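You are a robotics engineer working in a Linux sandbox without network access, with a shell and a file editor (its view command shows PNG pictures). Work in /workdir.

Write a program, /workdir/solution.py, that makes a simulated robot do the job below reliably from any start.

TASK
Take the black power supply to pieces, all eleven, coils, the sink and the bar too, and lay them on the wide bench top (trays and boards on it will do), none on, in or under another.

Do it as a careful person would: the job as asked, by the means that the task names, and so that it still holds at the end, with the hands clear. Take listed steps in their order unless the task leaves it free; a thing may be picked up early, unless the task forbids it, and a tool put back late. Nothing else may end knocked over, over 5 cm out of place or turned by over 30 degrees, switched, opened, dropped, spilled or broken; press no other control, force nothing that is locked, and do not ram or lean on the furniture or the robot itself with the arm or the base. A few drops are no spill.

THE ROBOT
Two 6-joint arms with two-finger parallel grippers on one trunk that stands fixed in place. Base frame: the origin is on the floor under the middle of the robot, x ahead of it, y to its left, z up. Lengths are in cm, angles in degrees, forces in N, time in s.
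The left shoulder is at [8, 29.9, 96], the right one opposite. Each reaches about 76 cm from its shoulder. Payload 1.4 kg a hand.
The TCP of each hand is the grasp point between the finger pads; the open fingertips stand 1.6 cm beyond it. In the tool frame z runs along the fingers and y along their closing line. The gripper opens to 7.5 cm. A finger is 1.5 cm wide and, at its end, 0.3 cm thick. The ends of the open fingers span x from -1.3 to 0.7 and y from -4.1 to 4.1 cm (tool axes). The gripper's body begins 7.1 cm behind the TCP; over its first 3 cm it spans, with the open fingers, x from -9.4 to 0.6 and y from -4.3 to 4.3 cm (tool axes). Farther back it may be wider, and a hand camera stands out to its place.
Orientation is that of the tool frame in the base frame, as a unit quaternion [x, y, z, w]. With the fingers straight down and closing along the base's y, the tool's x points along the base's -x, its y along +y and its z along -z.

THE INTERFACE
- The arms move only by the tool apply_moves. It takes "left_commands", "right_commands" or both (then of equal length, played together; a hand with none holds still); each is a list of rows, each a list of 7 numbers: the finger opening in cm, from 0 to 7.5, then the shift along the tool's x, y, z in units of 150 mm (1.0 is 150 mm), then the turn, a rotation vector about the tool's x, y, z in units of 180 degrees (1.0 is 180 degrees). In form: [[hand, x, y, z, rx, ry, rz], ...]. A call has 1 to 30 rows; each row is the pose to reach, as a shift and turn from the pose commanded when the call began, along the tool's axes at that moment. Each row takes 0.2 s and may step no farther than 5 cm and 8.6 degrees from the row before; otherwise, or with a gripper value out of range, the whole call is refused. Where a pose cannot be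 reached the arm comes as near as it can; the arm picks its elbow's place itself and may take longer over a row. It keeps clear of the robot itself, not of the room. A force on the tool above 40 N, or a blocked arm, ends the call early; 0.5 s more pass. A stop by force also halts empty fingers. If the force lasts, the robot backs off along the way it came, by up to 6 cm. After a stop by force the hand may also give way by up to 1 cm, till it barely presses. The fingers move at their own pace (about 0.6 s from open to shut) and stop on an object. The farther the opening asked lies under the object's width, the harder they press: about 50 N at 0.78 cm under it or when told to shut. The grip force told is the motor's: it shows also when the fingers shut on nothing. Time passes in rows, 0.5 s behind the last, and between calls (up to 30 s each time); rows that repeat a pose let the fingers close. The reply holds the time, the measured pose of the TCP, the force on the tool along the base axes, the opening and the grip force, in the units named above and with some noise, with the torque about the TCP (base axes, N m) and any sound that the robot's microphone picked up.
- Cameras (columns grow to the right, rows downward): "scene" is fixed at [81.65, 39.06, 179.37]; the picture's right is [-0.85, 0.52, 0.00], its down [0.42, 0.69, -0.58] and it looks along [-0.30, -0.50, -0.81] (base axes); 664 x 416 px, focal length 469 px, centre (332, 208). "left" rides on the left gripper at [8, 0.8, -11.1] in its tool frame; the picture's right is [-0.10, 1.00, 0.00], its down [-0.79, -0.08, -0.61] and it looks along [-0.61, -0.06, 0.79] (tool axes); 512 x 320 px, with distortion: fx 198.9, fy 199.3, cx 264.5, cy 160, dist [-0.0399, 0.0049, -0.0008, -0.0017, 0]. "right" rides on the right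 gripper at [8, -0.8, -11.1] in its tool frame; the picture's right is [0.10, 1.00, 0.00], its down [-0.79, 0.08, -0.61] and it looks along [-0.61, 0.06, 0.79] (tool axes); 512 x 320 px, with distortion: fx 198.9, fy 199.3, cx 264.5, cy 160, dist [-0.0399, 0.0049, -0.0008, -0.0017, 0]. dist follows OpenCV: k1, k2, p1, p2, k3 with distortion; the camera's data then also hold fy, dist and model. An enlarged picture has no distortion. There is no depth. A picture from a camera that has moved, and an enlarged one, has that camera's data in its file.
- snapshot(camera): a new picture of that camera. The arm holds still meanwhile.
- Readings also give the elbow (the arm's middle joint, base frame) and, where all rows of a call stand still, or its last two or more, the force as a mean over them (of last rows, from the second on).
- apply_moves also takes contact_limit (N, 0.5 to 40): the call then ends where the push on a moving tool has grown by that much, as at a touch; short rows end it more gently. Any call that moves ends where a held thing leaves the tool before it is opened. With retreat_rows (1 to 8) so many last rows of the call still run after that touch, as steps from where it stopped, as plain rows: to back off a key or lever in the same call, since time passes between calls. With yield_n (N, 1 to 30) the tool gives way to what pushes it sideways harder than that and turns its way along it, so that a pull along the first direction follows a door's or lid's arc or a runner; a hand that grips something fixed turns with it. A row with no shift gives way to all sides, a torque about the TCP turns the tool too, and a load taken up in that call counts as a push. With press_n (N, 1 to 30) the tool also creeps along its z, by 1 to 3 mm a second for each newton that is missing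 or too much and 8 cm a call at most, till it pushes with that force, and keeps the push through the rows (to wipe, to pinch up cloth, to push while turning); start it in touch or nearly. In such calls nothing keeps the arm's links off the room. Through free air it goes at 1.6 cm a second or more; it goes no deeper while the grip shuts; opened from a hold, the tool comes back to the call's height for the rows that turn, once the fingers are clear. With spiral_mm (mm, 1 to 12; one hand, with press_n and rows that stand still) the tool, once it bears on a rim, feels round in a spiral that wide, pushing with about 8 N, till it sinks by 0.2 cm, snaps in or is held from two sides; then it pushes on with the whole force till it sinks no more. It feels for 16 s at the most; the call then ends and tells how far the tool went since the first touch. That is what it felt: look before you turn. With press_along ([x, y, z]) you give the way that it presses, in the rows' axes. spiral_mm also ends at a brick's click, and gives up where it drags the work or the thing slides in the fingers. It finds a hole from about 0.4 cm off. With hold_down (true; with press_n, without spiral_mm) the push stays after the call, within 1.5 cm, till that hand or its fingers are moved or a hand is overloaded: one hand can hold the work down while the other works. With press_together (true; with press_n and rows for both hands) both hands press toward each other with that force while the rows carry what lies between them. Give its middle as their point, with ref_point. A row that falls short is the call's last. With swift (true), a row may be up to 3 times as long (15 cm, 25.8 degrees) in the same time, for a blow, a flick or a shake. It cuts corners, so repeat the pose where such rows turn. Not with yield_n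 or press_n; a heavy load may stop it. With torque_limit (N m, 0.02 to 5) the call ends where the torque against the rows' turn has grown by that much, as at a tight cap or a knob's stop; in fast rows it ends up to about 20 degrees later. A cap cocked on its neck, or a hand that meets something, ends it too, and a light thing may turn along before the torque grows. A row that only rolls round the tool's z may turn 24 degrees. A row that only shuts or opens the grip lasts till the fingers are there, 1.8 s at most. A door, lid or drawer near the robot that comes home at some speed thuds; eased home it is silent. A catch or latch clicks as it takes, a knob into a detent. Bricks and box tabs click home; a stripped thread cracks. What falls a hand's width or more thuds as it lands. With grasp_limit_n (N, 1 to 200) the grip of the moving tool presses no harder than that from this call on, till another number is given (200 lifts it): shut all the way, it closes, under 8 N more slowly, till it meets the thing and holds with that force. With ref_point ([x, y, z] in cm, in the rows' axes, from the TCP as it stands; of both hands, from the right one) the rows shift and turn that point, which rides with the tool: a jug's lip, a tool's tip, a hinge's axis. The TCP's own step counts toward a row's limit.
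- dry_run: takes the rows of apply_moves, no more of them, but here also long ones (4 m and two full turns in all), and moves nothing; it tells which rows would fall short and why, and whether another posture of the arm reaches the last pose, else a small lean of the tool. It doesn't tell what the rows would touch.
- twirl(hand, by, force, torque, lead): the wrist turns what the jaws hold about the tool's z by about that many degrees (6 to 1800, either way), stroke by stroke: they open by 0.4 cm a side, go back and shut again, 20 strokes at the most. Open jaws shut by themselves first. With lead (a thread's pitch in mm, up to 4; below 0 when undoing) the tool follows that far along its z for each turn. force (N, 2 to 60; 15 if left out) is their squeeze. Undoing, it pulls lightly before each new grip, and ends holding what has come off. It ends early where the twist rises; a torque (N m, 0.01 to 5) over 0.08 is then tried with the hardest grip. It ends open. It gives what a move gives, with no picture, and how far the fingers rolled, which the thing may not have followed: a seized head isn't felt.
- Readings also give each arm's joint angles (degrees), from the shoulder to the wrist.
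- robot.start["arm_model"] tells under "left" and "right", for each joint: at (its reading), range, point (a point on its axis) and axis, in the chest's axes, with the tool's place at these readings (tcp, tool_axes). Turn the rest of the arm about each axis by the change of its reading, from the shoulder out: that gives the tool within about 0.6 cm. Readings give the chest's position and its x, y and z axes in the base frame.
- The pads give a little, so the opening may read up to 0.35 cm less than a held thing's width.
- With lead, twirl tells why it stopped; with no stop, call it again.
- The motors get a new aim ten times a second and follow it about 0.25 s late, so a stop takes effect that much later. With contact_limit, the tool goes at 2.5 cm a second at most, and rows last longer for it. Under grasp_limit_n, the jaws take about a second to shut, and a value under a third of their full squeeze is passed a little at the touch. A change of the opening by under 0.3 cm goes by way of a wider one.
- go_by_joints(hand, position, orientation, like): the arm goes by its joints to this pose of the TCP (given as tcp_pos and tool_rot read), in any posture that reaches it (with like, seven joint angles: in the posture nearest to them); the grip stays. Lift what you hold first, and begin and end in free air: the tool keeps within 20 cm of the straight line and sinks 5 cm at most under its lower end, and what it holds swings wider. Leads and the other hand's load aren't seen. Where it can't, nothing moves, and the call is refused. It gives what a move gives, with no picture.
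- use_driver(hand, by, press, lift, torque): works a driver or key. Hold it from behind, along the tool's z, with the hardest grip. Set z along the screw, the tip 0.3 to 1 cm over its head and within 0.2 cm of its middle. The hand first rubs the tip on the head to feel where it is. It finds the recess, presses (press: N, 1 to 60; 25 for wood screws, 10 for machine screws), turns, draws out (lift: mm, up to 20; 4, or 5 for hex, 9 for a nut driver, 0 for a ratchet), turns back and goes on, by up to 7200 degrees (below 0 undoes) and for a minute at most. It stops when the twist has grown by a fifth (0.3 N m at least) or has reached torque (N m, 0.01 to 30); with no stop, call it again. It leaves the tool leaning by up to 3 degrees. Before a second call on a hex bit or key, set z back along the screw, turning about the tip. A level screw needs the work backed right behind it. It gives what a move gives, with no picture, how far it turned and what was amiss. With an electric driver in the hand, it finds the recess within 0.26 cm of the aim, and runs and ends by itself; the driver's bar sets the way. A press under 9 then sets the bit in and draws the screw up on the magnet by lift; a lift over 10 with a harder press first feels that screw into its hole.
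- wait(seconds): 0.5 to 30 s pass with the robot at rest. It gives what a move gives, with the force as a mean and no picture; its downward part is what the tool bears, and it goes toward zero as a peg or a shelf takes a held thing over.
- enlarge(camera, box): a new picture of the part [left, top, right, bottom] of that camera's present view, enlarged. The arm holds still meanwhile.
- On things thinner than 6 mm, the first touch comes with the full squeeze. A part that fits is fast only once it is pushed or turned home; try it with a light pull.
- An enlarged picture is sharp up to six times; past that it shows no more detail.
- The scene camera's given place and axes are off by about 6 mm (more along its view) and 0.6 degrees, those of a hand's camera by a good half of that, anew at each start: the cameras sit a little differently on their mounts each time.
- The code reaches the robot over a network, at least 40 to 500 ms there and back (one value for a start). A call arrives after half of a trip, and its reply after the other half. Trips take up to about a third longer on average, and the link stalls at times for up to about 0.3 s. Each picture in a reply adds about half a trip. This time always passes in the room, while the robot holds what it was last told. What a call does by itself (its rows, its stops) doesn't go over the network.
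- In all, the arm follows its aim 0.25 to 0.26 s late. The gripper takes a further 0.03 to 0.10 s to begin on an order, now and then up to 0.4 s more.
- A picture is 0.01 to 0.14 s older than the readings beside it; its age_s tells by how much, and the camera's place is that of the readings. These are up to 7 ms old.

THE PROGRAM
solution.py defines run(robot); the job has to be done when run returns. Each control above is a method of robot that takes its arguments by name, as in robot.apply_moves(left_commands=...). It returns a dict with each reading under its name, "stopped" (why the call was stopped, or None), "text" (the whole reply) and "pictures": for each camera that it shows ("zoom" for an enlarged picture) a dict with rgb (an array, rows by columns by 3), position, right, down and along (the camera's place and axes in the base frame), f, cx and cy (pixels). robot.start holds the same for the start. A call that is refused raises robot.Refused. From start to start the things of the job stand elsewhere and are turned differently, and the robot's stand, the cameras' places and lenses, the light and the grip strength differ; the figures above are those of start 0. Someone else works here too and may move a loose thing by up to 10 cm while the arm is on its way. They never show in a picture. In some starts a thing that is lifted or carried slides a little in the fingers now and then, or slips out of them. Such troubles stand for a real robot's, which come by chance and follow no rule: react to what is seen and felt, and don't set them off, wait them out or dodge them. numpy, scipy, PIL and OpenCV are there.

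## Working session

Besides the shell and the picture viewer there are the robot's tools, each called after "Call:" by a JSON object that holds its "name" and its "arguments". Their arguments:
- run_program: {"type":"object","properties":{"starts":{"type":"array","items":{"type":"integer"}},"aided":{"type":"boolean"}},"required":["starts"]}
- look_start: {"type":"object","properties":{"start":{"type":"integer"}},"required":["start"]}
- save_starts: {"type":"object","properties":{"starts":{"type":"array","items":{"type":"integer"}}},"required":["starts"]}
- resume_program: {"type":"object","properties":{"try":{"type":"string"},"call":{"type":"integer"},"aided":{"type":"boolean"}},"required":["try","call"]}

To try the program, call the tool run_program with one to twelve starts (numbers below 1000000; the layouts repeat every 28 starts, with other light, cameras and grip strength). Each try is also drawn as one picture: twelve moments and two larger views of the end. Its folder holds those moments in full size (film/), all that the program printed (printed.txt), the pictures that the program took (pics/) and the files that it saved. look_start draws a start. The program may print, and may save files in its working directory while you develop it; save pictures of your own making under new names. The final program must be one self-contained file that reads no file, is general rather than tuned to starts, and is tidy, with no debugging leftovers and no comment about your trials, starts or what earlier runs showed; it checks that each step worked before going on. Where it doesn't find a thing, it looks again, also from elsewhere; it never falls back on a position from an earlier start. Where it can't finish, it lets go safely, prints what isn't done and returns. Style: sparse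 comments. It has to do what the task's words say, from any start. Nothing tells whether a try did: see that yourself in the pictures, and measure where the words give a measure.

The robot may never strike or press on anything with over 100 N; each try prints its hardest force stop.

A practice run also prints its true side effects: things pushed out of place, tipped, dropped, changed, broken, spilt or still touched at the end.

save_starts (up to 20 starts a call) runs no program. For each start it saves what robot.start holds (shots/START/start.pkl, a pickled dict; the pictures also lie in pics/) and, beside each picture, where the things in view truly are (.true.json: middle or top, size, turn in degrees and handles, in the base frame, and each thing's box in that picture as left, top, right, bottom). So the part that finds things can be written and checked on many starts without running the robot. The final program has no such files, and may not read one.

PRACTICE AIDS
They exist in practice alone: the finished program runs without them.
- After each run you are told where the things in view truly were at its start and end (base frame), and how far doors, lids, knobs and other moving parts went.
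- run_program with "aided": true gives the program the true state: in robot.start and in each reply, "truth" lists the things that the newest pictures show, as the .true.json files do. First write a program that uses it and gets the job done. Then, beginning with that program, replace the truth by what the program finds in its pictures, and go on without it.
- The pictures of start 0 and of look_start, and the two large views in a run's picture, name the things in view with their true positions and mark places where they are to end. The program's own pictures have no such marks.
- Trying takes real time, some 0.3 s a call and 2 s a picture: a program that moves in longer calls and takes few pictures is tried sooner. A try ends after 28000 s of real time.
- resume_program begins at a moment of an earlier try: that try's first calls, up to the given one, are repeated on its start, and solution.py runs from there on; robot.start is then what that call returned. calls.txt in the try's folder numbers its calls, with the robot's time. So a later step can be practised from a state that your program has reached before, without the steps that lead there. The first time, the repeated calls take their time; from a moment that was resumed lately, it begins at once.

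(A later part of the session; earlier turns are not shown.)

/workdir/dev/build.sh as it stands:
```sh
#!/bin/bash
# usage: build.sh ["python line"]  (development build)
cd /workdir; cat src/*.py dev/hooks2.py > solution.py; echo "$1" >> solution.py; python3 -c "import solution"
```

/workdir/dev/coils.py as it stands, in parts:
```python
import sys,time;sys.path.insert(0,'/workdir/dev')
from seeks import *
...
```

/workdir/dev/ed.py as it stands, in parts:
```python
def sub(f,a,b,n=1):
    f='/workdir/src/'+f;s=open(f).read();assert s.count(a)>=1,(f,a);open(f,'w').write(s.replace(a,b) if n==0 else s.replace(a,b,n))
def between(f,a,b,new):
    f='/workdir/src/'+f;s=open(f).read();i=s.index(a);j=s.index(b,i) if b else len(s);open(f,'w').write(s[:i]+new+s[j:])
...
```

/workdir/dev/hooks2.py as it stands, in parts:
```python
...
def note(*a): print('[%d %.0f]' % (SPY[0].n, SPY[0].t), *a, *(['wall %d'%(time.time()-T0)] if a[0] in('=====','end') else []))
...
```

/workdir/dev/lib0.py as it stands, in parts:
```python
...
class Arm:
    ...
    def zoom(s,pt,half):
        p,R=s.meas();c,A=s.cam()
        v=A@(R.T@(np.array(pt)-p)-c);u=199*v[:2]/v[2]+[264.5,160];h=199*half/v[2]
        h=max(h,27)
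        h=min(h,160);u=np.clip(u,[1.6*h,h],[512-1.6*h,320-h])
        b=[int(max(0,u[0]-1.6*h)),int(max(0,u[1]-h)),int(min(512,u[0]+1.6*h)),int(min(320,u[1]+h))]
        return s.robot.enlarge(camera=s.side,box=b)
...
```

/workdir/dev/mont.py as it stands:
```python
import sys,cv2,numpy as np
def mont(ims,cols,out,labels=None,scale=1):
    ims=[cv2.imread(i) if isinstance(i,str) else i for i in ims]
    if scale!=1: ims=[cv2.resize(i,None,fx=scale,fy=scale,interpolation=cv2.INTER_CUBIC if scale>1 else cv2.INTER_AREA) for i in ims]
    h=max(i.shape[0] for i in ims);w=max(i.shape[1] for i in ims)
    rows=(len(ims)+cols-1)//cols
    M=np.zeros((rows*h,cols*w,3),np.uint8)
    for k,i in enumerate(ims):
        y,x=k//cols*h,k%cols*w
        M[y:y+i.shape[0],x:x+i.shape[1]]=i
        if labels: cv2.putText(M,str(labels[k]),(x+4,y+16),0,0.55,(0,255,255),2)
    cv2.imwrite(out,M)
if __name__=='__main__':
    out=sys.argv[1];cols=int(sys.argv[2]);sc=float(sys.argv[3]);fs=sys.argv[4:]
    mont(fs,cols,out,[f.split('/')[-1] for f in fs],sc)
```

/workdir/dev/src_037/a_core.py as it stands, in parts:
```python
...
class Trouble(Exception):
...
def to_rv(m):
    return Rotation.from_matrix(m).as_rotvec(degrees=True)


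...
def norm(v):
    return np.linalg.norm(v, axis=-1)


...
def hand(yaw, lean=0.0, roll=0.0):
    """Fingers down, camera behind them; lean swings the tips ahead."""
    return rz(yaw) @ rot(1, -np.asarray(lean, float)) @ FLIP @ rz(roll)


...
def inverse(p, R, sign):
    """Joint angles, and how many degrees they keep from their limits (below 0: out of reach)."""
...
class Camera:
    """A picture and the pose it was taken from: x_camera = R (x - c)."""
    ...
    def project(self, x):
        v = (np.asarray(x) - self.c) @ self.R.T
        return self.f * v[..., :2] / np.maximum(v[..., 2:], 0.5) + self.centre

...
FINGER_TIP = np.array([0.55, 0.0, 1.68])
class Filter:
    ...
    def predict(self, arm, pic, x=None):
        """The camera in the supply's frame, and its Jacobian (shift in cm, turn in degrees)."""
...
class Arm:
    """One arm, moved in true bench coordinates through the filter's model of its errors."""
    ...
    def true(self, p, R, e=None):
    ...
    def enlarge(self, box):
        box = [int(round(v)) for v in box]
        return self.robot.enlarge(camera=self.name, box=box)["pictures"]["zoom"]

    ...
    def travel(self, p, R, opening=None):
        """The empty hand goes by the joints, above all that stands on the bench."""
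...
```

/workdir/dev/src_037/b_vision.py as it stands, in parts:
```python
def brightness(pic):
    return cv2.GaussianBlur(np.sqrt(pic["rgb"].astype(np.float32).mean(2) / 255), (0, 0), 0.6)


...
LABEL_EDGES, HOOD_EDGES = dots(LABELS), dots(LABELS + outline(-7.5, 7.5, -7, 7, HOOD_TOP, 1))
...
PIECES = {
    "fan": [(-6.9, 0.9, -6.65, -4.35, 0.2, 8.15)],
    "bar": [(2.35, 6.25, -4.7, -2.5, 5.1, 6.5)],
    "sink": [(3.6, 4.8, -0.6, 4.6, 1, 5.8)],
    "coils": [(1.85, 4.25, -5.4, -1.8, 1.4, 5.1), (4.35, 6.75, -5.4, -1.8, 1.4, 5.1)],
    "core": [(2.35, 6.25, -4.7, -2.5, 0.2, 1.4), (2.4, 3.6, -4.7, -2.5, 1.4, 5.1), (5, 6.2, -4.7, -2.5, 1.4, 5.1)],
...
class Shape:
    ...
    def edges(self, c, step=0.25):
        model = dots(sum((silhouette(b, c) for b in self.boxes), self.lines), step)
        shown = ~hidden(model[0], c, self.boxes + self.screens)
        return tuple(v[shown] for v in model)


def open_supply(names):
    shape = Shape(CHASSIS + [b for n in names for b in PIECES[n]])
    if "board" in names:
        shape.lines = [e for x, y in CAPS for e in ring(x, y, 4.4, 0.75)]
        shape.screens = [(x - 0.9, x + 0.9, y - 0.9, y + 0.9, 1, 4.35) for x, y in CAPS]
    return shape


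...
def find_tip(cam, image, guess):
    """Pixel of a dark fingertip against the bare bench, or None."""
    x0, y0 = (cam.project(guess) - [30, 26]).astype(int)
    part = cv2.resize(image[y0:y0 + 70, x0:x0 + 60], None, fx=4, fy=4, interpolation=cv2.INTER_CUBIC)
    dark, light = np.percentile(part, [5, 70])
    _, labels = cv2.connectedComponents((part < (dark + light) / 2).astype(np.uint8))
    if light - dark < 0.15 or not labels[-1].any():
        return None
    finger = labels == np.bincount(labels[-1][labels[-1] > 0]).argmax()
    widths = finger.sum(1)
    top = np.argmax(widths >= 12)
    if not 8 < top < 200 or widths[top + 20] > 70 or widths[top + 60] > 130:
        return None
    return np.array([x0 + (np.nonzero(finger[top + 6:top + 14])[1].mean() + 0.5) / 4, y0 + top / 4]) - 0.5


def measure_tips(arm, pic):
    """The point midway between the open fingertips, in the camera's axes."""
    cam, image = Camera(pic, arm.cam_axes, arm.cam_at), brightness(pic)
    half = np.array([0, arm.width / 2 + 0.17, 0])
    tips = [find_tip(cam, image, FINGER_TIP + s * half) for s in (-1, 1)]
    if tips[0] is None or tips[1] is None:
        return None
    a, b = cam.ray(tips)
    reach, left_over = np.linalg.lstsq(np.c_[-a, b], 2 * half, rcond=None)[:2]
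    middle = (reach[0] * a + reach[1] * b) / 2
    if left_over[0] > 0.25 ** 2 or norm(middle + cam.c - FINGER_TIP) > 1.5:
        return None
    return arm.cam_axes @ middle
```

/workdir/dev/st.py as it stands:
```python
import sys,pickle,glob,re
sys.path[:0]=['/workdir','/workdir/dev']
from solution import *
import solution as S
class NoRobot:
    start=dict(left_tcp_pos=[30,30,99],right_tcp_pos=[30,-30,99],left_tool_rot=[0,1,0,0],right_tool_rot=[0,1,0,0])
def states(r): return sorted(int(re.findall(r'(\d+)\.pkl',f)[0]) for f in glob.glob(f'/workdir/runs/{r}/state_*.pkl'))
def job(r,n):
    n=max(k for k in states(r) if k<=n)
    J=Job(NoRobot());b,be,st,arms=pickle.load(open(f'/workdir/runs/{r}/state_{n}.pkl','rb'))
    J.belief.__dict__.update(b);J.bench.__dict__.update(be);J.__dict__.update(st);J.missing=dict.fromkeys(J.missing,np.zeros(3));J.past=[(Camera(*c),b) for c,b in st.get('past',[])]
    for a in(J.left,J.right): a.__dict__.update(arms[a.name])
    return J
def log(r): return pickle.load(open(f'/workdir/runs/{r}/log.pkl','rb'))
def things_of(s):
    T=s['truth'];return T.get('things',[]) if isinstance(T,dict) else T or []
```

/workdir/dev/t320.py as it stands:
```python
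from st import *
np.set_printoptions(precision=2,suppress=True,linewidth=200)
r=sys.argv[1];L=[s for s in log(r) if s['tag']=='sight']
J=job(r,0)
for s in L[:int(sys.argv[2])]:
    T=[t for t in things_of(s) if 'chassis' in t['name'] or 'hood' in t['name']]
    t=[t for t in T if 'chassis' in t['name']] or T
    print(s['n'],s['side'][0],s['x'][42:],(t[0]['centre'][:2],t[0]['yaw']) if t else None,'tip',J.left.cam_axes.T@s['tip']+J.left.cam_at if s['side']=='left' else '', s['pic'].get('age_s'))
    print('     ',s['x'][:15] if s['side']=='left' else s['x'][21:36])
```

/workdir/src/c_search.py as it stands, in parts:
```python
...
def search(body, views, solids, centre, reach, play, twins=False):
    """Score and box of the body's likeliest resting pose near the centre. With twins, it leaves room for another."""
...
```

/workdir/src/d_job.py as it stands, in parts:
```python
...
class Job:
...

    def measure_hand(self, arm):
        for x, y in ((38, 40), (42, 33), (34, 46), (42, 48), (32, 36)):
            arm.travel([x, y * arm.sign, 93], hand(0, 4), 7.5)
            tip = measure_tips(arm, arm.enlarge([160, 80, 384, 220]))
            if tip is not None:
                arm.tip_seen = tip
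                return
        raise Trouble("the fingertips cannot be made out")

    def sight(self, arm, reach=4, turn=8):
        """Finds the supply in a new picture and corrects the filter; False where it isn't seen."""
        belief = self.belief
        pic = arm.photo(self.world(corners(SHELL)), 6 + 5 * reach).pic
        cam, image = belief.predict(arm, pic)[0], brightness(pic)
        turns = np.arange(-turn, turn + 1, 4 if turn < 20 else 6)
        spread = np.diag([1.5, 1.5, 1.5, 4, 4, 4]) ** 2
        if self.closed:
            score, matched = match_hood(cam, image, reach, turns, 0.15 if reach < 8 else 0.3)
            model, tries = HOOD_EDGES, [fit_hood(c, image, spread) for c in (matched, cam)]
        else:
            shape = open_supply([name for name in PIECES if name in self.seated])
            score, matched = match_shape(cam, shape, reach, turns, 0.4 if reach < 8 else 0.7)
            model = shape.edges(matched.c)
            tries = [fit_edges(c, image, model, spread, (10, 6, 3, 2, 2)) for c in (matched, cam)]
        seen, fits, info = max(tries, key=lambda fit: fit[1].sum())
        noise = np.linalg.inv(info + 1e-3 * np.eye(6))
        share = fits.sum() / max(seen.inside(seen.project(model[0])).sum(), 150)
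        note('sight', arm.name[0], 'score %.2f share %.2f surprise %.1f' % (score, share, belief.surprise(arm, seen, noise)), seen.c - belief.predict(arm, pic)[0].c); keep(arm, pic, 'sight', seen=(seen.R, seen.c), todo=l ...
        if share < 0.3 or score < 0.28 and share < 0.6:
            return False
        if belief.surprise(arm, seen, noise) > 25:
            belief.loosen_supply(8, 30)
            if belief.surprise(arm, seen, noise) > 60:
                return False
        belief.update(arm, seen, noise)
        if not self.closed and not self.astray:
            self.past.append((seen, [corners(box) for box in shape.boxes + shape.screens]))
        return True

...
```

```bash
cd /workdir && cat > dev/ttip.py <<'E'
from st import *
import json,os
from PIL import Image
from mont import *
np.set_printoptions(precision=2,suppress=True,linewidth=200)
J=Job(NoRobot());res=[]
def load(f):
    m=json.load(open(f+'.json'));m['rgb']=np.array(Image.open(f+'.png').convert('RGB'));return m
def cases():
    for d in sorted(glob.glob('/workdir/runs/0[2345]*')):
        for f in sorted(glob.glob(d+'/pics/0[01]*zoom.json'))[:7]:
            m=json.load(open(f))
            if abs(m['f']-452)<12 and abs(m['cx']-238)<6 and abs(m['cy']-183)<6:
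                yield f[:-5],J.left if m['position'][1]>0 else J.right
if __name__=='__main__':
    Arm.width=7.5
    for f,arm in cases():
        pic=load(f);t=measure_tips(arm,pic)
        res.append((f,arm,None if t is None else arm.cam_axes.T@t+arm.cam_at-FINGER_TIP))
    E=np.array([r[2] for r in res if r[2] is not None]);print(len(res),len(E),np.median(E,0),np.percentile(E,[2,16,84,98],0),np.sort(norm(E))[-25:])
    bad=sorted([r for r in res if r[2] is not None],key=lambda r:-norm(r[2]))[:6]+[r for r in res if r[2] is None][:6]
    ims=[]
    for f,arm,e in bad:
        print(f[14:],arm.name,e);pic=load(f);im=pic['rgb'][...,::-1].copy();cam=Camera(pic,arm.cam_axes,arm.cam_at)
        for s in(-1,1):
            g=FINGER_TIP+[0,s*3.92,0];u=find_tip(cam,brightness(pic),g);cv2.circle(im,tuple(cam.project(g).astype(int)),3,(255,0,0),1)
            if u is not None: cv2.circle(im,tuple(u.astype(int)),3,(0,0,255),1)
        ims.append(im)
    mont(ims,3,'/workdir/viz/a.png')
E
cat runs/050_start320/pics/005_zoom.json; cd dev; python3 ttip.py
```

```text
{"position": [28.96, 40.67, 103.64], "right": [0.0996, 0.995, 0.0081], "down": [0.746, -0.08, 0.6612], "along": [0.6585, -0.0597, -0.7502], "f": 446.2, "cx": 237.4, "cy": 182.7, "age_s": 0.044}144 129 [ 0.09  0.04 -0.17] [[-0.51 -0.45 -1.03]
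 [-0.27 -0.23 -0.58]
 [ 0.42  0.24  0.12]
 [ 0.77  0.49  0.46]] [0.71 0.72 0.73 0.74 0.75 0.77 0.77 0.78 0.78 0.81 0.83 0.83 0.83 0.83 0.85 0.85 0.87 1.05 1.1  1.14 1.16 1.29 1.31 1.32 1.36]
050_start320/pics/005_zoom left [ 0.56 -0.43 -1.16]
035_start231/pics/005_zoom left [ 0.96  0.33 -0.84]
034_start216/pics/002_zoom right [ 0.57 -0.28 -1.14]
050_start333/pics/002_zoom right [ 0.91 -0.08 -0.92]
034_start218/pics/002_zoom right [ 0.37 -0.04 -1.1 ]
034_start222/pics/002_zoom right [ 0.57  0.04 -0.99]
034_start214/pics/004_zoom left None
034_start214/pics/007_zoom left None
035_start224/pics/005_zoom left None
035_start224/pics/007_zoom left None
035_start235/pics/004_zoom left None
035_start235/pics/007_zoom left None
```

View /workdir/viz/a.png

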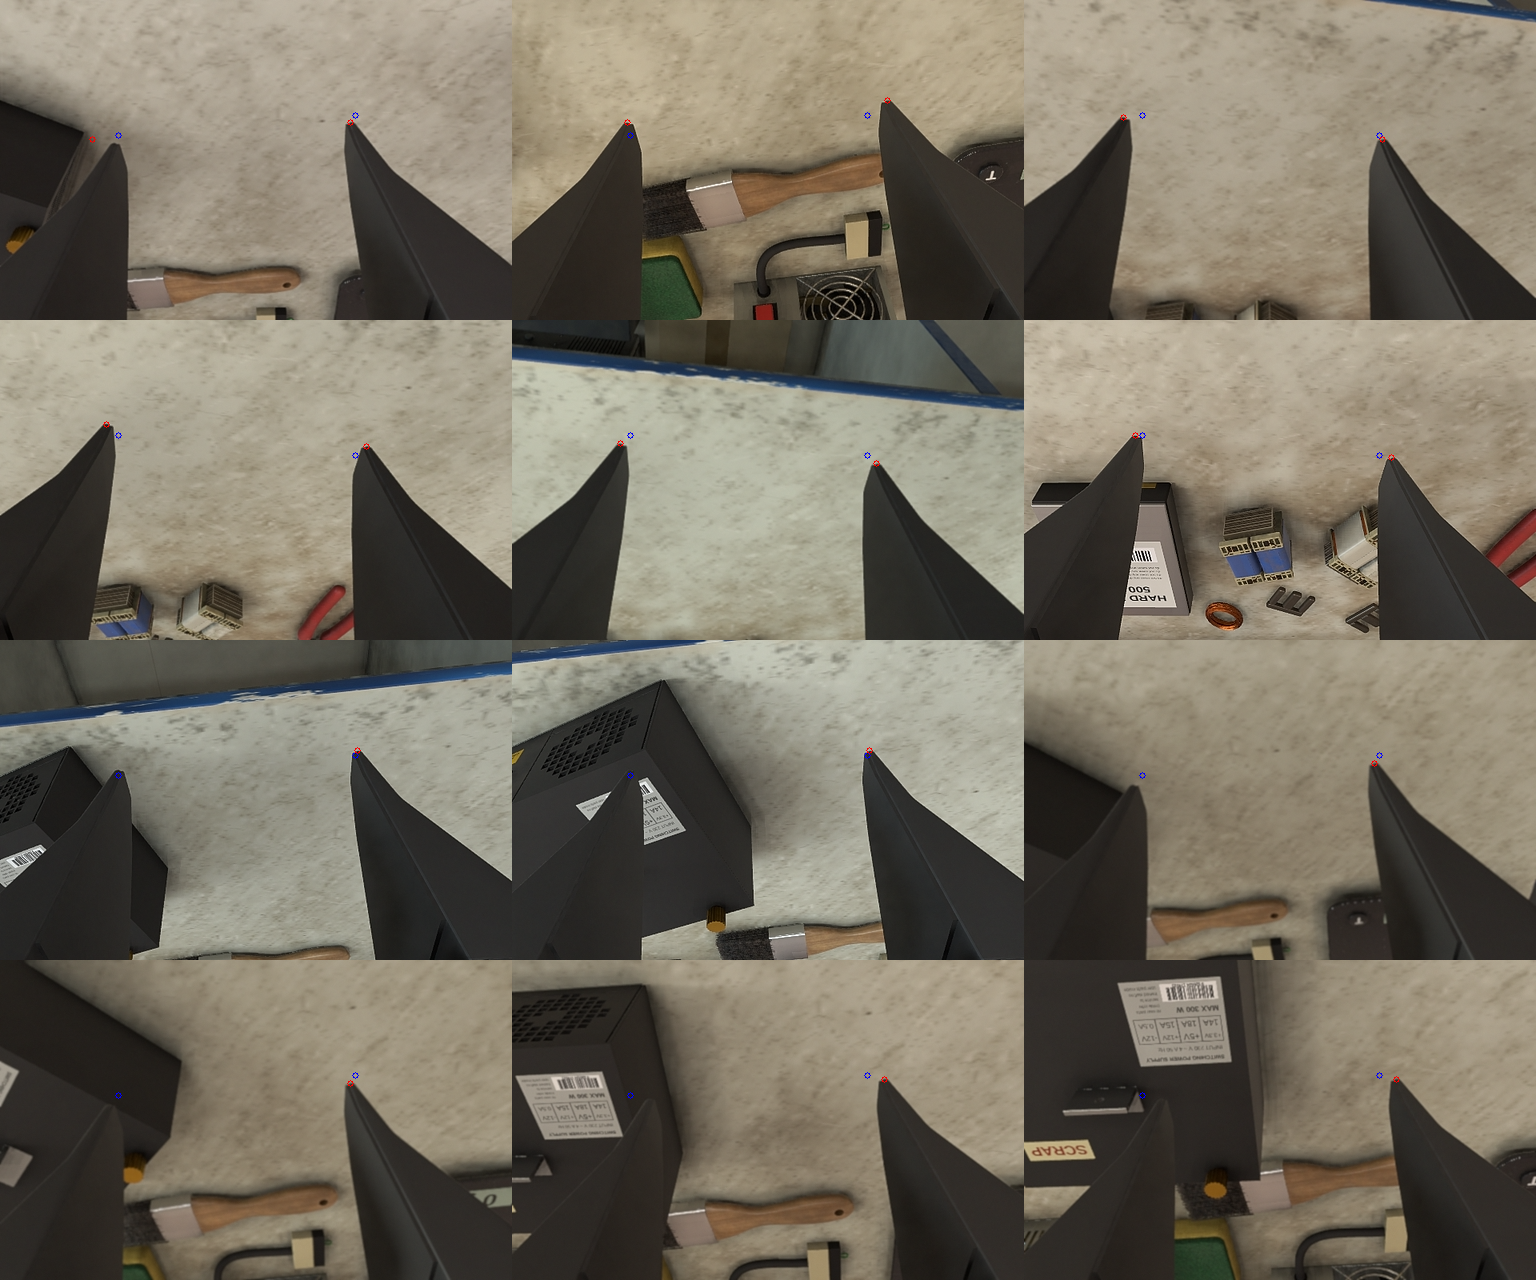

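```bash
cd /workdir && cat > /tmp/e.py <<'E'
import sys;sys.path.insert(0,'/workdir/dev')
from ed import *
sub(B,"""    if not 8 < top < 200 or widths[top + 20] > 70 or widths[top + 60] > 130:""","""    if not 8 < top < 200 or widths[top + 20] > 70 or widths[top + 60] > 130 or finger[:top + 14, [0, -1]].any():""")
sub(B,"""norm(middle + cam.c - FINGER_TIP) > 1.5:""","""norm(middle + cam.c - FINGER_TIP) > 2:""")
between(D,"    def measure_hand(self, arm):","    def sight(self, arm","""    def measure_hand(self, arm):
        \"\"\"Measures the fingertips before several backgrounds, till two results agree.\"\"\"
        tips = []
        for x, y in ((38, 40), (36, 46), (42, 33), (42, 48), (32, 36), (32, 50)):
            arm.travel([x, y * arm.sign, 93], hand(0, 4), 7.5)
            tip = measure_tips(arm, arm.enlarge([160, 80, 384, 220]))
            note('tip', arm.name, None if tip is None else arm.cam_axes.T @ tip + arm.cam_at)  # DEV
            if tip is not None:
                tips.append(tip)
                alike = [other for other in tips if norm(other - tip) < 0.2]
                if len(alike) > 1:
                    tips = alike
                    break
        if not tips:
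            raise Trouble("the fingertips cannot be made out")
        arm.tip_seen = np.median(tips, 0)

""")
E
cat dev/ed.py; python3 /tmp/e.py; grep -n "def sight" -A3 -B22 src/d_job.py; dev/build.sh ""; cd dev; python3 ttip.py | head -8; grep -n "=====\|sight\|TROUBLE" ../runs/050_start316/printed.txt | cut -c1-140 | head -70
```

```text
def sub(f,a,b,n=1):
    f='/workdir/src/'+f;s=open(f).read();assert s.count(a)>=1,(f,a);open(f,'w').write(s.replace(a,b) if n==0 else s.replace(a,b,n))
def between(f,a,b,new):
    f='/workdir/src/'+f;s=open(f).read();i=s.index(a);j=s.index(b,i) if b else len(s);open(f,'w').write(s[:i]+new+s[j:])
A,B,C,D='a_core.py','b_vision.py','c_bench.py','d_job.py'
122-    def solids(self):
123-        return self.fixed() + list(self.bench.laid.values())
124-
125-    # Looking
126-
127-    def measure_hand(self, arm):
128-        """Measures the fingertips before several backgrounds, till two results agree."""
129-        tips = []
130-        for x, y in ((38, 40), (36, 46), (42, 33), (42, 48), (32, 36), (32, 50)):
131-            arm.travel([x, y * arm.sign, 93], hand(0, 4), 7.5)
132-            tip = measure_tips(arm, arm.enlarge([160, 80, 384, 220]))
133-            note('tip', arm.name, None if tip is None else arm.cam_axes.T @ tip + arm.cam_at)  # DEV
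134-            if tip is not None:
135-                tips.append(tip)
136-                alike = [other for other in tips if norm(other - tip) < 0.2]
137-                if len(alike) > 1:
138-                    tips = alike
139-                    break
140-        if not tips:
141-            raise Trouble("the fingertips cannot be made out")
142-        arm.tip_seen = np.median(tips, 0)
143-
144:    def sight(self, arm, reach=4, turn=8):
145-        """Finds the supply in a new picture and corrects the filter; False where it isn't seen."""
146-        belief = self.belief
147-        pic = arm.photo(self.world(corners(SHELL)), 6 + 5 * reach).pic
144 128 [ 0.08  0.05 -0.16] [[-0.51 -0.44 -0.95]
 [-0.27 -0.22 -0.58]
 [ 0.4   0.25  0.12]
 [ 0.77  0.49  0.46]] [0.7  0.71 0.72 0.73 0.74 0.75 0.77 0.77 0.78 0.78 0.81 0.83 0.83 0.83 0.83 0.85 0.85 0.87 1.05 1.1  1.14 1.16 1.29 1.31 1.32]
035_start231/pics/005_zoom left [ 0.96  0.33 -0.84]
034_start216/pics/002_zoom right [ 0.57 -0.28 -1.14]
050_start333/pics/002_zoom right [ 0.91 -0.08 -0.92]
034_start218/pics/002_zoom right [ 0.37 -0.04 -1.1 ]
1:[0 0] ===== prepare [0. 0. 0.]  wall 0
2:[6 8] sight l score 0.83 share 0.66 surprise 6.5 [-12.33   9.39   0.27]
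3:[8 10] sight l score 0.89 share 0.80 surprise 8.7 [ 0.08 -0.18 -0.02]
4:[10 12] sight l score 0.89 share 0.84 surprise 24.3 [ 0.14 -0.01  0.4 ]
5:[12 15] sight l score 0.93 share 0.98 surprise 4.1 [0.03 0.01 0.16]
8:[16 20] ===== far screw [ 49.66  14.02 -37.54]  wall 23
9:[18 22] sight l score 0.91 share 0.84 surprise 5.5 [0.08 0.01 0.22]
11:[20 25] sight l score 0.87 share 0.84 surprise 8.4 [0.19 0.02 0.28]
12:[32 44] sight l score 0.87 share 0.82 surprise 2.7 [-0.42 -0.19 -0.07]
14:[36 49] sight l score 0.48 share 0.98 surprise 2.8 [ 0.01 -0.08  0.13]
21:[81 127] ===== near screw [ 47.35  13.98 -95.24]  wall 155
22:[83 131] sight l score 0.91 share 0.83 surprise 1.7 [ 0.01 -0.01 -0.08]
24:[87 137] sight l score 0.87 share 0.71 surprise 10.1 [0.18 0.54 0.01]
32:[132 218] ===== recover [ 47.13  14.11 -96.24] ['near screw'] wall 283
34:[140 233] ===== hood [ 47.13  14.11 -96.24]  wall 303
35:[143 238] sight r score 0.86 share 0.76 surprise 3.4 [-0.41 -2.35 -0.52]
36:[145 240] sight r score 0.93 share 0.84 surprise 3.4 [-0.06 -0.09  0.35]
37:[147 242] sight r score 0.93 share 0.67 surprise 1.5 [ 0.05  0.07 -0.05]
39:[153 251] sight r score 0.94 share 0.70 surprise 0.3 [-0.02 -0.01 -0.06]
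40:[155 254] sight r score 0.79 share 0.99 surprise 2.6 [ 0.12 -0.07  0.06]
49:[169 275] TROUBLE it slipped ['step:2014', 'lift_hood:1641', 'lay:1516', 'check_hold:1341'] w 7.5 0.01
55:[174 283] ===== recover [ 48.03  14.56 -95.45] ['hood'] wall 363
67:[233 454] ===== fan [ 48.03  14.56 -95.45]  wall 628
68:[235 457] sight l score 0.55 share 0.64 surprise 5.8 [-0.99  0.1   0.18]
69:[237 460] sight l score 0.64 share 0.77 surprise 12.0 [ 0.1  -0.01 -0.06]
70:[239 463] sight l score 0.56 share 0.74 surprise 9.0 [0.08 0.25 0.31]
71:[242 470] sight r score 0.50 share 0.67 surprise 35.3 [0.4  0.71 0.14]
72:[245 475] sight r score 0.52 share 0.58 surprise 4.9 [-0.21 -0.07 -0.05]
74:[253 488] sight l score 0.50 share 0.65 surprise 31.1 [-0.55 -0.28  0.17]
75:[255 492] sight l score 0.49 share 0.60 surprise 3.8 [0.08 0.25 0.09]
81:[269 518] ===== bar [ 48.1   13.9  -93.21]  wall 724
82:[271 521] sight l score 0.60 share 0.77 surprise 3.2 [-0.12 -0.11 -0.07]
83:[275 527] sight l score 0.56 share 0.64 surprise 2.9 [-0.02 -0.17  0.12]
84:[277 529] sight l score 0.33 share 0.55 surprise 312.4 [0.23 0.83 0.81]
85:[277 529] TROUBLE the supply has moved ['step:2018', 'take_out:1677', 'hover:1323'] w 5.18 0.0
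87:[281 542] ===== bar [ 48.16  13.81 -93.32]  wall 758
88:[283 544] sight l score 0.61 share 0.65 surprise 0.8 [-0.02  0.01  0.08]
89:[285 547] sight l score 0.61 share 0.80 surprise 5.8 [ 0.2   0.07 -0.02]
90:[287 551] sight l score 0.57 share 0.73 surprise 3.1 [0.04 0.1  0.18]
91:[290 558] sight r score 0.47 share 0.62 surprise 34.3 [0.41 0.75 0.13]
92:[293 563] sight r score 0.49 share 0.59 surprise 2.6 [-0.19 -0.1   0.05]
94:[303 578] sight l score 0.53 share 0.65 surprise 31.3 [-0.54 -0.36  0.11]
95:[305 580] sight l score 0.40 share 0.55 surprise 116.5 [0.01 0.56 0.55]
96:[305 580] TROUBLE the supply has moved ['step:2018', 'take_out:1677', 'hover:1323'] w 5.2 0.0
98:[309 593] ===== bar [ 48.23  13.84 -93.36]  wall 819
99:[311 596] sight l score 0.60 share 0.65 surprise 0.3 [-0.06  0.05  0.06]
100:[313 598] sight l score 0.63 share 0.83 surprise 4.2 [ 0.11  0.08 -0.09]
101:[315 602] sight l score 0.57 share 0.73 surprise 2.4 [0.05 0.14 0.13]
102:[318 609] sight r score 0.48 share 0.62 surprise 33.2 [0.41 0.73 0.08]
103:[321 614] sight r score 0.54 share 0.60 surprise 0.6 [-0.08 -0.    0.03]
105:[329 627] sight l score 0.52 share 0.63 surprise 30.3 [-0.57 -0.33  0.1 ]
106:[331 629] sight l score 0.38 share 0.57 surprise 125.4 [0.03 0.51 0.59]
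107:[331 629] TROUBLE the supply has moved ['step:2018', 'take_out:1677', 'hover:1323'] w 5.18 0.01
109:[335 642] ===== bar [ 48.22  13.82 -93.43]  wall 879
110:[337 644] sight l score 0.60 share 0.65 surprise 0.4 [-0.05  0.01  0.07]
111:[339 647] sight l score 0.62 share 0.81 surprise 4.9 [ 0.12  0.13 -0.1 ]
112:[341 651] sight l score 0.56 share 0.73 surprise 2.7 [0.07 0.14 0.13]
113:[344 658] sight r score 0.47 share 0.61 surprise 32.9 [0.39 0.75 0.05]
114:[347 663] sight r score 0.51 share 0.59 surprise 1.2 [-0.07 -0.07  0.04]
116:[355 676] sight l score 0.50 share 0.63 surprise 29.7 [-0.56 -0.29  0.06]
117:[357 678] sight l score 0.38 share 0.55 surprise 175.4 [0.07 0.61 0.65]
118:[357 678] TROUBLE the supply has moved ['step:2018', 'take_out:1677', 'hover:1323'] w 5.18 0.0
120:[361 691] ===== bar [ 48.21  13.79 -93.47]  wall 946
121:[363 694] sight l score 0.60 share 0.65 surprise 0.1 [-0.04 -0.    0.03]
122:[365 696] sight l score 0.62 share 0.82 surprise 4.4 [ 0.16  0.12 -0.07]
123:[367 700] sight l score 0.57 share 0.72 surprise 2.0 [0.05 0.13 0.11]
124:[370 707] sight r score 0.48 share 0.63 surprise 33.9 [0.41 0.75 0.05]
125:[373 712] sight r score 0.53 share 0.58 surprise 1.0 [-0.11 -0.06  0.02]
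127:[381 725] sight l score 0.50 share 0.63 surprise 30.2 [-0.54 -0.3   0.11]
128:[383 727] sight l score 0.39 share 0.58 surprise 118.2 [0.03 0.5  0.55]
```

```bash
cd /workdir && cat > dev/t316.py <<'E'
from st import *
from mont import *
np.set_printoptions(precision=2,suppress=True,linewidth=200)
r=sys.argv[1];ns=list(map(int,sys.argv[2:]));L=[s for s in log(r) if s['tag']=='sight' and s['n'] in ns];ims=[]
for s in L:
    J=job(r,s['n']-1);J.belief.x,J.belief.P=s['x'],s['P'];arm=getattr(J,s['side']);arm.tip_seen=s['tip']
    cam=J.belief.predict(arm,s['pic'])[0];seen=Camera(s['pic'],*s['seen'])
    shape=open_supply([n for n in PIECES if n in s['todo']]);im=cv2.resize((255*(s['pic']['rgb'][...,::-1]/255)**.6).astype(np.uint8),None,fx=1.6,fy=1.6)
    for c,col in((cam,(255,80,0)),(seen,(0,0,255))):
        for u in c.project(HOOD_EDGES[0] if 'hood' in s['todo'] else shape.edges(c.c)[0]): cv2.circle(im,tuple(np.round(u*1.6).astype(int)),1,col,-1)
    print(s['n'],seen.c-cam.c,to_rv(seen.R.T@cam.R),arm.cam_axes.T@s['tip']+arm.cam_at,s['x'][arm.first:arm.first+15])
    ims.append(im)
mont(ims,2,'/workdir/viz/a.png')
E
cd dev; python3 t316.py 050_start316 242 253 277 305; python3 t320.py 050_start316 26 | grep -v "^   " | cut -c1-80
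```

```text
242 [0.4  0.71 0.14] [-0.04  0.24  1.48] [0.69 0.12 1.08] [-0.01  0.01  0.6  -0.17 -0.64  3.64 -0.76  0.11 -0.06 -0.64 -0.6   0.    0.03 -0.   -0.05]
253 [-0.55 -0.28  0.17] [-0.12 -0.09 -1.48] [ 0.12 -0.2   1.8 ] [-1.07  1.25 -0.94  6.14  0.95  0.28  0.71 -0.29 -0.12  0.12  0.01  0.19  0.15 -0.04 -0.18]
277 [0.23 0.83 0.81] [ 1.65 -0.99 -0.13] [ 0.12 -0.2   1.8 ] [-1.07  1.39 -1.41  6.48  0.85  0.1   0.71 -0.29 -0.25  0.1  -0.07  0.19  0.22 -0.08 -0.05]
305 [0.01 0.56 0.55] [ 0.87 -0.65 -0.12] [ 0.12 -0.2   1.8 ] [-1.09  1.28 -1.32  6.45  0.82 -0.07  0.73 -0.37 -0.26  0.08 -0.03  0.2   0.23 -0.1  -0.01]
6 l [ 46.  10. -90.] ([50.9, 13.9], -40.0) tip [ 0.12 -0.2   1.8 ] 0.027
8 l [ 49.09  13.48 -40.2 ] ([50.9, 13.9], -40.0) tip [ 0.12 -0.2   1.8 ] 0.05
10 l [ 49.74  13.8  -38.34] ([50.9, 13.9], -40.0) tip [ 0.12 -0.2   1.8 ] 0.022
12 l [ 49.61  14.07 -37.25] ([50.9, 13.9], -40.0) tip [ 0.12 -0.2   1.8 ] 0.049
18 l [ 49.66  14.02 -37.54] ([50.9, 13.9], -40.0) tip [ 0.12 -0.2   1.8 ] 0.05
20 l [ 49.56  14.07 -37.63] ([50.9, 13.9], -40.0) tip [ 0.12 -0.2   1.8 ] 0.047
32 l [ 47.14  14.11 -97.27] ([48.9, 13.9], -97.0) tip [ 0.12 -0.2   1.8 ] 0.036
36 l [ 47.33  13.97 -95.18] ([48.9, 13.9], -97.0) tip [ 0.12 -0.2   1.8 ] 0.042
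83 l [ 47.35  13.98 -95.24] ([48.9, 13.9], -97.0) tip [ 0.12 -0.2   1.8 ] 0.031
87 l [ 47.34  13.99 -95.25] ([48.9, 13.9], -97.0) tip [ 0.12 -0.2   1.8 ] 0.027
143 r [ 47.13  14.11 -96.24] ([49.0, 13.8], -96.0) tip  0.023
145 r [ 48.25  14.61 -95.02] ([49.0, 13.8], -96.0) tip  0.032
147 r [ 48.15  14.47 -95.2 ] ([49.0, 13.8], -96.0) tip  0.019
153 r [ 48.14  14.48 -95.16] ([49.0, 13.8], -96.0) tip  0.027
155 r [ 48.14  14.49 -95.16] ([49.0, 13.8], -96.0) tip  0.036
235 l [ 48.03  14.56 -95.45] ([48.9, 13.4], -95.0) tip [ 0.12 -0.2   1.8 ] 0.024
237 l [ 48.04  14.06 -93.14] ([48.9, 13.4], -95.0) tip [ 0.12 -0.2   1.8 ] 0.05
239 l [ 48.04  14.08 -93.13] ([48.9, 13.4], -95.0) tip [ 0.12 -0.2   1.8 ] 0.036
242 r [ 48.07  14.07 -93.28] ([48.9, 13.4], -95.0) tip  0.018
245 r [ 47.9   14.31 -94.77] ([48.9, 13.4], -95.0) tip  0.021
253 l [ 47.89  14.13 -94.8 ] ([48.9, 13.4], -95.0) tip [ 0.12 -0.2   1.8 ] 0.051
255 l [ 48.16  13.87 -93.33] ([48.9, 13.4], -95.0) tip [ 0.12 -0.2   1.8 ] 0.051
271 l [ 48.1   13.9  -93.21] ([48.9, 13.4], -95.0) tip [ 0.12 -0.2   1.8 ] 0.021
275 l [ 48.08  13.81 -93.38] ([48.9, 13.4], -95.0) tip [ 0.12 -0.2   1.8 ] 0.033
277 l [ 48.16  13.81 -93.32] ([48.9, 13.4], -95.0) tip [ 0.12 -0.2   1.8 ] 0.026
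283 l [ 48.16  13.81 -93.32] ([48.9, 13.4], -95.0) tip [ 0.12 -0.2   1.8 ] 0.043
```

View /workdir/viz/a.png

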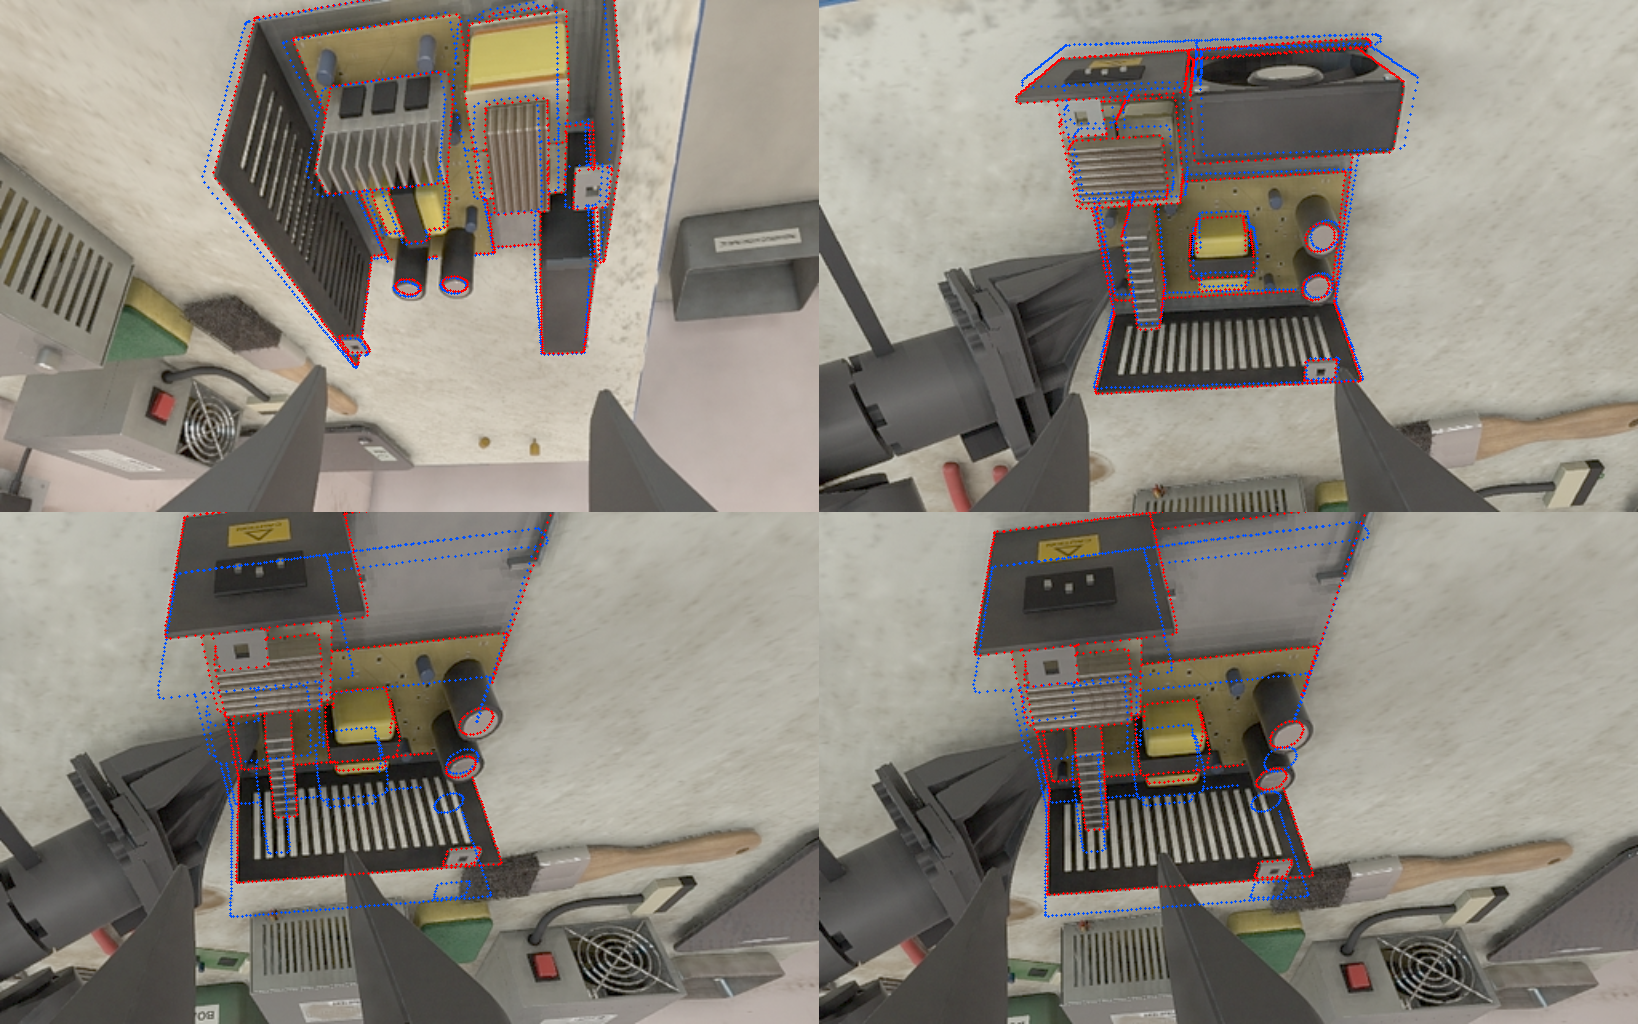

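```bash
cd /workdir && ls runs/050_start316/film; sed -n 41,86p runs/050_start316/printed.txt | cut -c1-170; cd dev; python3 - <<'E'
from st import *
np.set_printoptions(precision=2,suppress=True,linewidth=200)
r='050_start316'
for s in log(r):
    if s['tag']=='sight' and s['n'] in (245,255,277,305,331,357,383):
        J=job(r,s['n']-1);J.belief.x=s['x'];arm=getattr(J,s['side'])
        cam=Camera(s['pic']);R=cam.R.T@arm.cam_axes;p=cam.c-R@arm.cam_at
        print(s['n'],'read',p,'q',inverse(p,R,arm.sign),'true',arm.true(p,R)[0],'cam',s['cam'][1],s['pic']['age_s'])
E
```

```text
00_0s.png
01_34s.png
02_73s.png
03_127s.png
04_178s.png
05_247s.png
06_346s.png
07_480s.png
08_624s.png
09_770s.png
10_899s.png
11_1016s.png
[161 262] hood up [-0.02 -0.11  0.18] [-0.53  0.11  0.13] [ 0.7  2.2 -3.6] 0.28
[162 264] hood up [-0.51 -0.51  3.09] [-2.4   2.15 -0.32] [ 0.3  1.1 -3.9] 0.28
[163 266] hood up [-0.14 -0.35  6.75] [-1.56  1.81 -0.56] [-0.6 -0.4 -3.1] 0.28
[164 268] hood up [ 0.35  0.15 10.51] [ 0.54 -0.53 -0.28] [ 2.7  1.3 -3.6] 0.28
[165 270] hood up [ 0.13  0.12 10.44] [ 0.25 -0.17 -0.09] [ 4.9  3.8 -2.2] 0.28
[165 270] lay hood [ 51.   -46.    86.12] turn [  0.   0. -70.]
[166 272] DROP hood [48.51  4.03 97.61]
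[169 275] >> stopped in row 2 (right hand): the force on the tool changed by as much as was asked; the commanded pose now lies on the row's line, as far along as the tool
[169 275] TROUBLE it slipped ['step:2014', 'lift_hood:1641', 'lay:1516', 'check_hold:1341'] w 7.5 0.01
hood: it slipped
[170 277] miss left True 0.20 0.3
[171 278] renewed False [0.18 0.1  0.02]
[173 282] miss right True 0.23 0.3
[174 283] renewed False [ 0.05 -0.01 -0.14]
[174 283] ===== recover [ 48.03  14.56 -95.45] ['hood'] wall 363
[181 292] seek hood right [48.62  4.54 79.  ] 13 -0.28 [46.89 12.98 81.84] [0.   0.07 1.  ]
[187 312] seek hood right [48.03 14.56 79.  ] 13 -0.25 [61.26 13.39 82.37] [ 0.01 -0.08  1.  ]
[193 329] seek hood right [64.5   4.54 79.  ] 13 -0.19 [62.66 11.72 81.89] [ 0.02 -0.03  1.  ]
[199 348] seek hood right [41.5  20.13 79.  ] 13 -0.36 [46.94 14.11 88.34] [-0.05 -0.    1.  ]
[205 368] seek hood right [41.5   4.54 79.  ] 13 -0.24 [46.37 13.73 83.42] [0.13 0.07 0.99]
[211 389] seek hood right [ 41.5  -11.05  79.  ] 13 1.74 [ 42.97 -22.75  80.93] [ 0.   -0.28 -0.96]
[217 410] seek hood right [ 42.97 -22.75  80.93] 4 1.80 [ 42.78 -22.8   80.89] [ 0.   -0.27 -0.96]
[217 410] pick hood right -5.7 pad [-1.84 -7.23  1.12] along [ 0.01 -0.   -1.  ] close [ 0.21  0.98 -0.  ] up [-0.01  0.    1.  ] 0.1 1.5
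[226 440] lay hood [ 44.   -45.    83.12] turn [ 12.34  11.45 -69.53]
[228 447] down [0.11 0.1  0.17] [ 0.5 -0.3 -0.2] 0.19
[232 452] register hood 2.20 [-0.3  0.6  0. ]
[233 454] ===== fan [ 48.03  14.56 -95.45]  wall 628
[235 457] sight l score 0.55 share 0.64 surprise 5.8 [-0.99  0.1   0.18]
[237 460] sight l score 0.64 share 0.77 surprise 12.0 [ 0.1  -0.01 -0.06]
[239 463] sight l score 0.56 share 0.74 surprise 9.0 [0.08 0.25 0.31]
[242 470] sight r score 0.50 share 0.67 surprise 35.3 [0.4  0.71 0.14]
[245 475] sight r score 0.52 share 0.58 surprise 4.9 [-0.21 -0.07 -0.05]
[249 484] held [-0.19  0.18  0.17] [-0.29  0.23 -0.32] [-1.1 -2.1 13.6] -8.282571699457804
[253 488] sight l score 0.50 share 0.65 surprise 31.1 [-0.55 -0.28  0.17]
[255 492] sight l score 0.49 share 0.60 surprise 3.8 [0.08 0.25 0.09]
[262 503] >> heard: pop
[262 503] pull 0.7451013793132546 2.098275401783937 [-0.3  0.  -0.9] 2.41
[263 505] lay fan [52.   53.   82.94] turn [ 0.  0. 70.]
[265 513] down [0.27 0.23 0.19] [ 2.3  0.7 -0.2] 2.41
[269 518] register fan 1.56 [-0.15 -0.15  0.  ]
[269 518] ===== bar [ 48.1   13.9  -93.21]  wall 724
[271 521] sight l score 0.60 share 0.77 surprise 3.2 [-0.12 -0.11 -0.07]
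[275 527] sight l score 0.56 share 0.64 surprise 2.9 [-0.02 -0.17  0.12]
[277 529] sight l score 0.33 share 0.55 surprise 312.4 [0.23 0.83 0.81]
[277 529] TROUBLE the supply has moved ['step:2018', 'take_out:1677', 'hover:1323'] w 5.18 0.0
bar: the supply has moved
245 read [49.56  2.2  81.01] q (array([21.66, 56.51, 80.28,  7.7 , 44.73, 41.06]), np.float64(42.72844566191925)) true [48.63  2.21 81.22] cam [39.55 -5.72 86.47] 0.021
255 read [43.89 15.85 90.44] q (array([ 20.1 ,  23.82,  92.12,  53.96,  74.83, -74.17]), np.float64(34.040399813784205)) true [42.83 17.42 89.75] cam [44.49 28.35 98.45] 0.051
277 read [44.93  7.88 91.2 ] q (array([30.1 , 26.09, 88.91, 40.3 , 97.45, 23.96]), np.float64(47.69803926060409)) true [44.36  9.7  90.17] cam [32.65 11.36 97.79] 0.026
305 read [45.08  7.81 91.35] q (array([30.09, 26.11, 88.63, 40.25, 97.49, 24.08]), np.float64(47.7488127348651)) true [44.54  9.58 90.31] cam [32.8  11.25 97.88] 0.022
331 read [45.13  7.87 91.37] q (array([29.92, 26.1 , 88.61, 40.21, 97.29, 23.96]), np.float64(47.785387682116564)) true [44.6   9.61 90.34] cam [32.87 11.32 97.9 ] 0.022
357 read [44.91  7.79 91.46] q (array([30.13, 25.9 , 88.62, 40.64, 97.3 , 24.3 ]), np.float64(47.36093583995931)) true [44.39  9.51 90.43] cam [32.69 11.21 98.04] 0.045
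383 read [44.99  7.86 91.42] q (array([30.01, 25.62, 89.23, 39.89, 97.32, 24.23]), np.float64(48.10743404570731)) true [44.47  9.56 90.41] cam [32.72 11.27 97.94] 0.045
```

View /workdir/runs/050_start316/film.png

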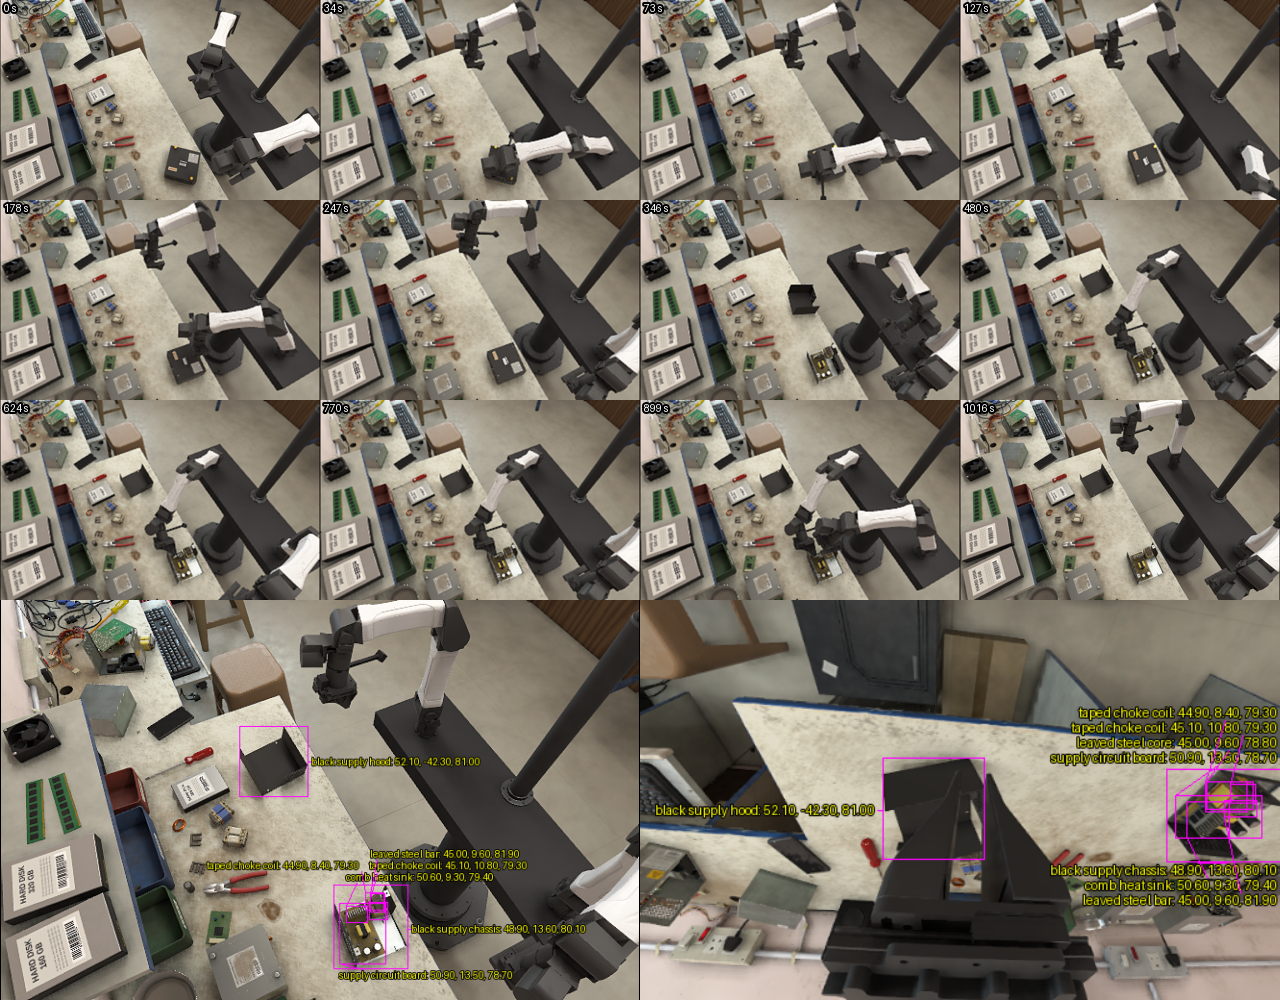

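```bash
cd /workdir && python3 -c "
from PIL import Image
im=Image.open('runs/050_start316/film/10_899s.png');print(im.size);im.crop((280,150,600,380)).resize((1280,920),Image.LANCZOS).save('viz/a.png')"; cd dev; python3 - <<'E'
import glob,re
import numpy as np
# hover surprises with z-offset in all logged runs
for f in sorted(glob.glob('/workdir/runs/0[2-5]*/printed.txt')):
    step=''
    for l in open(f):
        if '=====' in l: step=l.split('=====')[1].split('[')[0].strip()
        m=re.search(r'sight (.) score (\S+) share (\S+) surprise (\S+) \[(.*)\]',l)
        if m and step!='recover' and '316' not in f and '320' not in f:
            d=np.array(m[5].split(),float)
            if float(m[4])>25 and abs(d[2])>.35: print(f[14:-12],step,l.strip())
E
```

```text
(640, 400)
024_start5 board [493 1109] sight l score 0.44 share 0.61 surprise 172.6 [ 0.64 -0.92 -0.59]
024_start5 board [519 1164] sight l score 0.46 share 0.57 surprise 54.2 [ 0.56 -0.69 -0.43]
025_start9 core [826 1658] sight r score 0.41 share 0.50 surprise 27.6 [-0.21  0.39  0.37]
025_start9 core [848 1699] sight r score 0.38 share 0.50 surprise 36.9 [-0.16  0.45  0.5 ]
025_start9 core [1127 2350] sight l score 0.60 share 0.74 surprise 29.8 [-0.16 -0.49 -0.44]
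025_start9 core [1133 2362] sight r score 0.40 share 0.54 surprise 26.4 [-0.15  0.42  0.39]
029_start108 board [462 865] sight l score 0.60 share 0.76 surprise 40.9 [ 0.   -0.79 -0.55]
032_start207 fan [183 304] sight l score 0.50 share 0.67 surprise 32.4 [ 0.72 -0.12  0.36]
035_start232 prepare [10 13] sight l score 0.89 share 0.86 surprise 32.1 [ 0.22 -0.01  0.36]
040_start232 prepare [10 13] sight l score 0.88 share 0.85 surprise 32.1 [ 0.19 -0.03  0.39]
050_start312 prepare [8 11] sight l score 0.71 share 0.19 surprise 27.5 [-21.01  61.75  -0.49]
```

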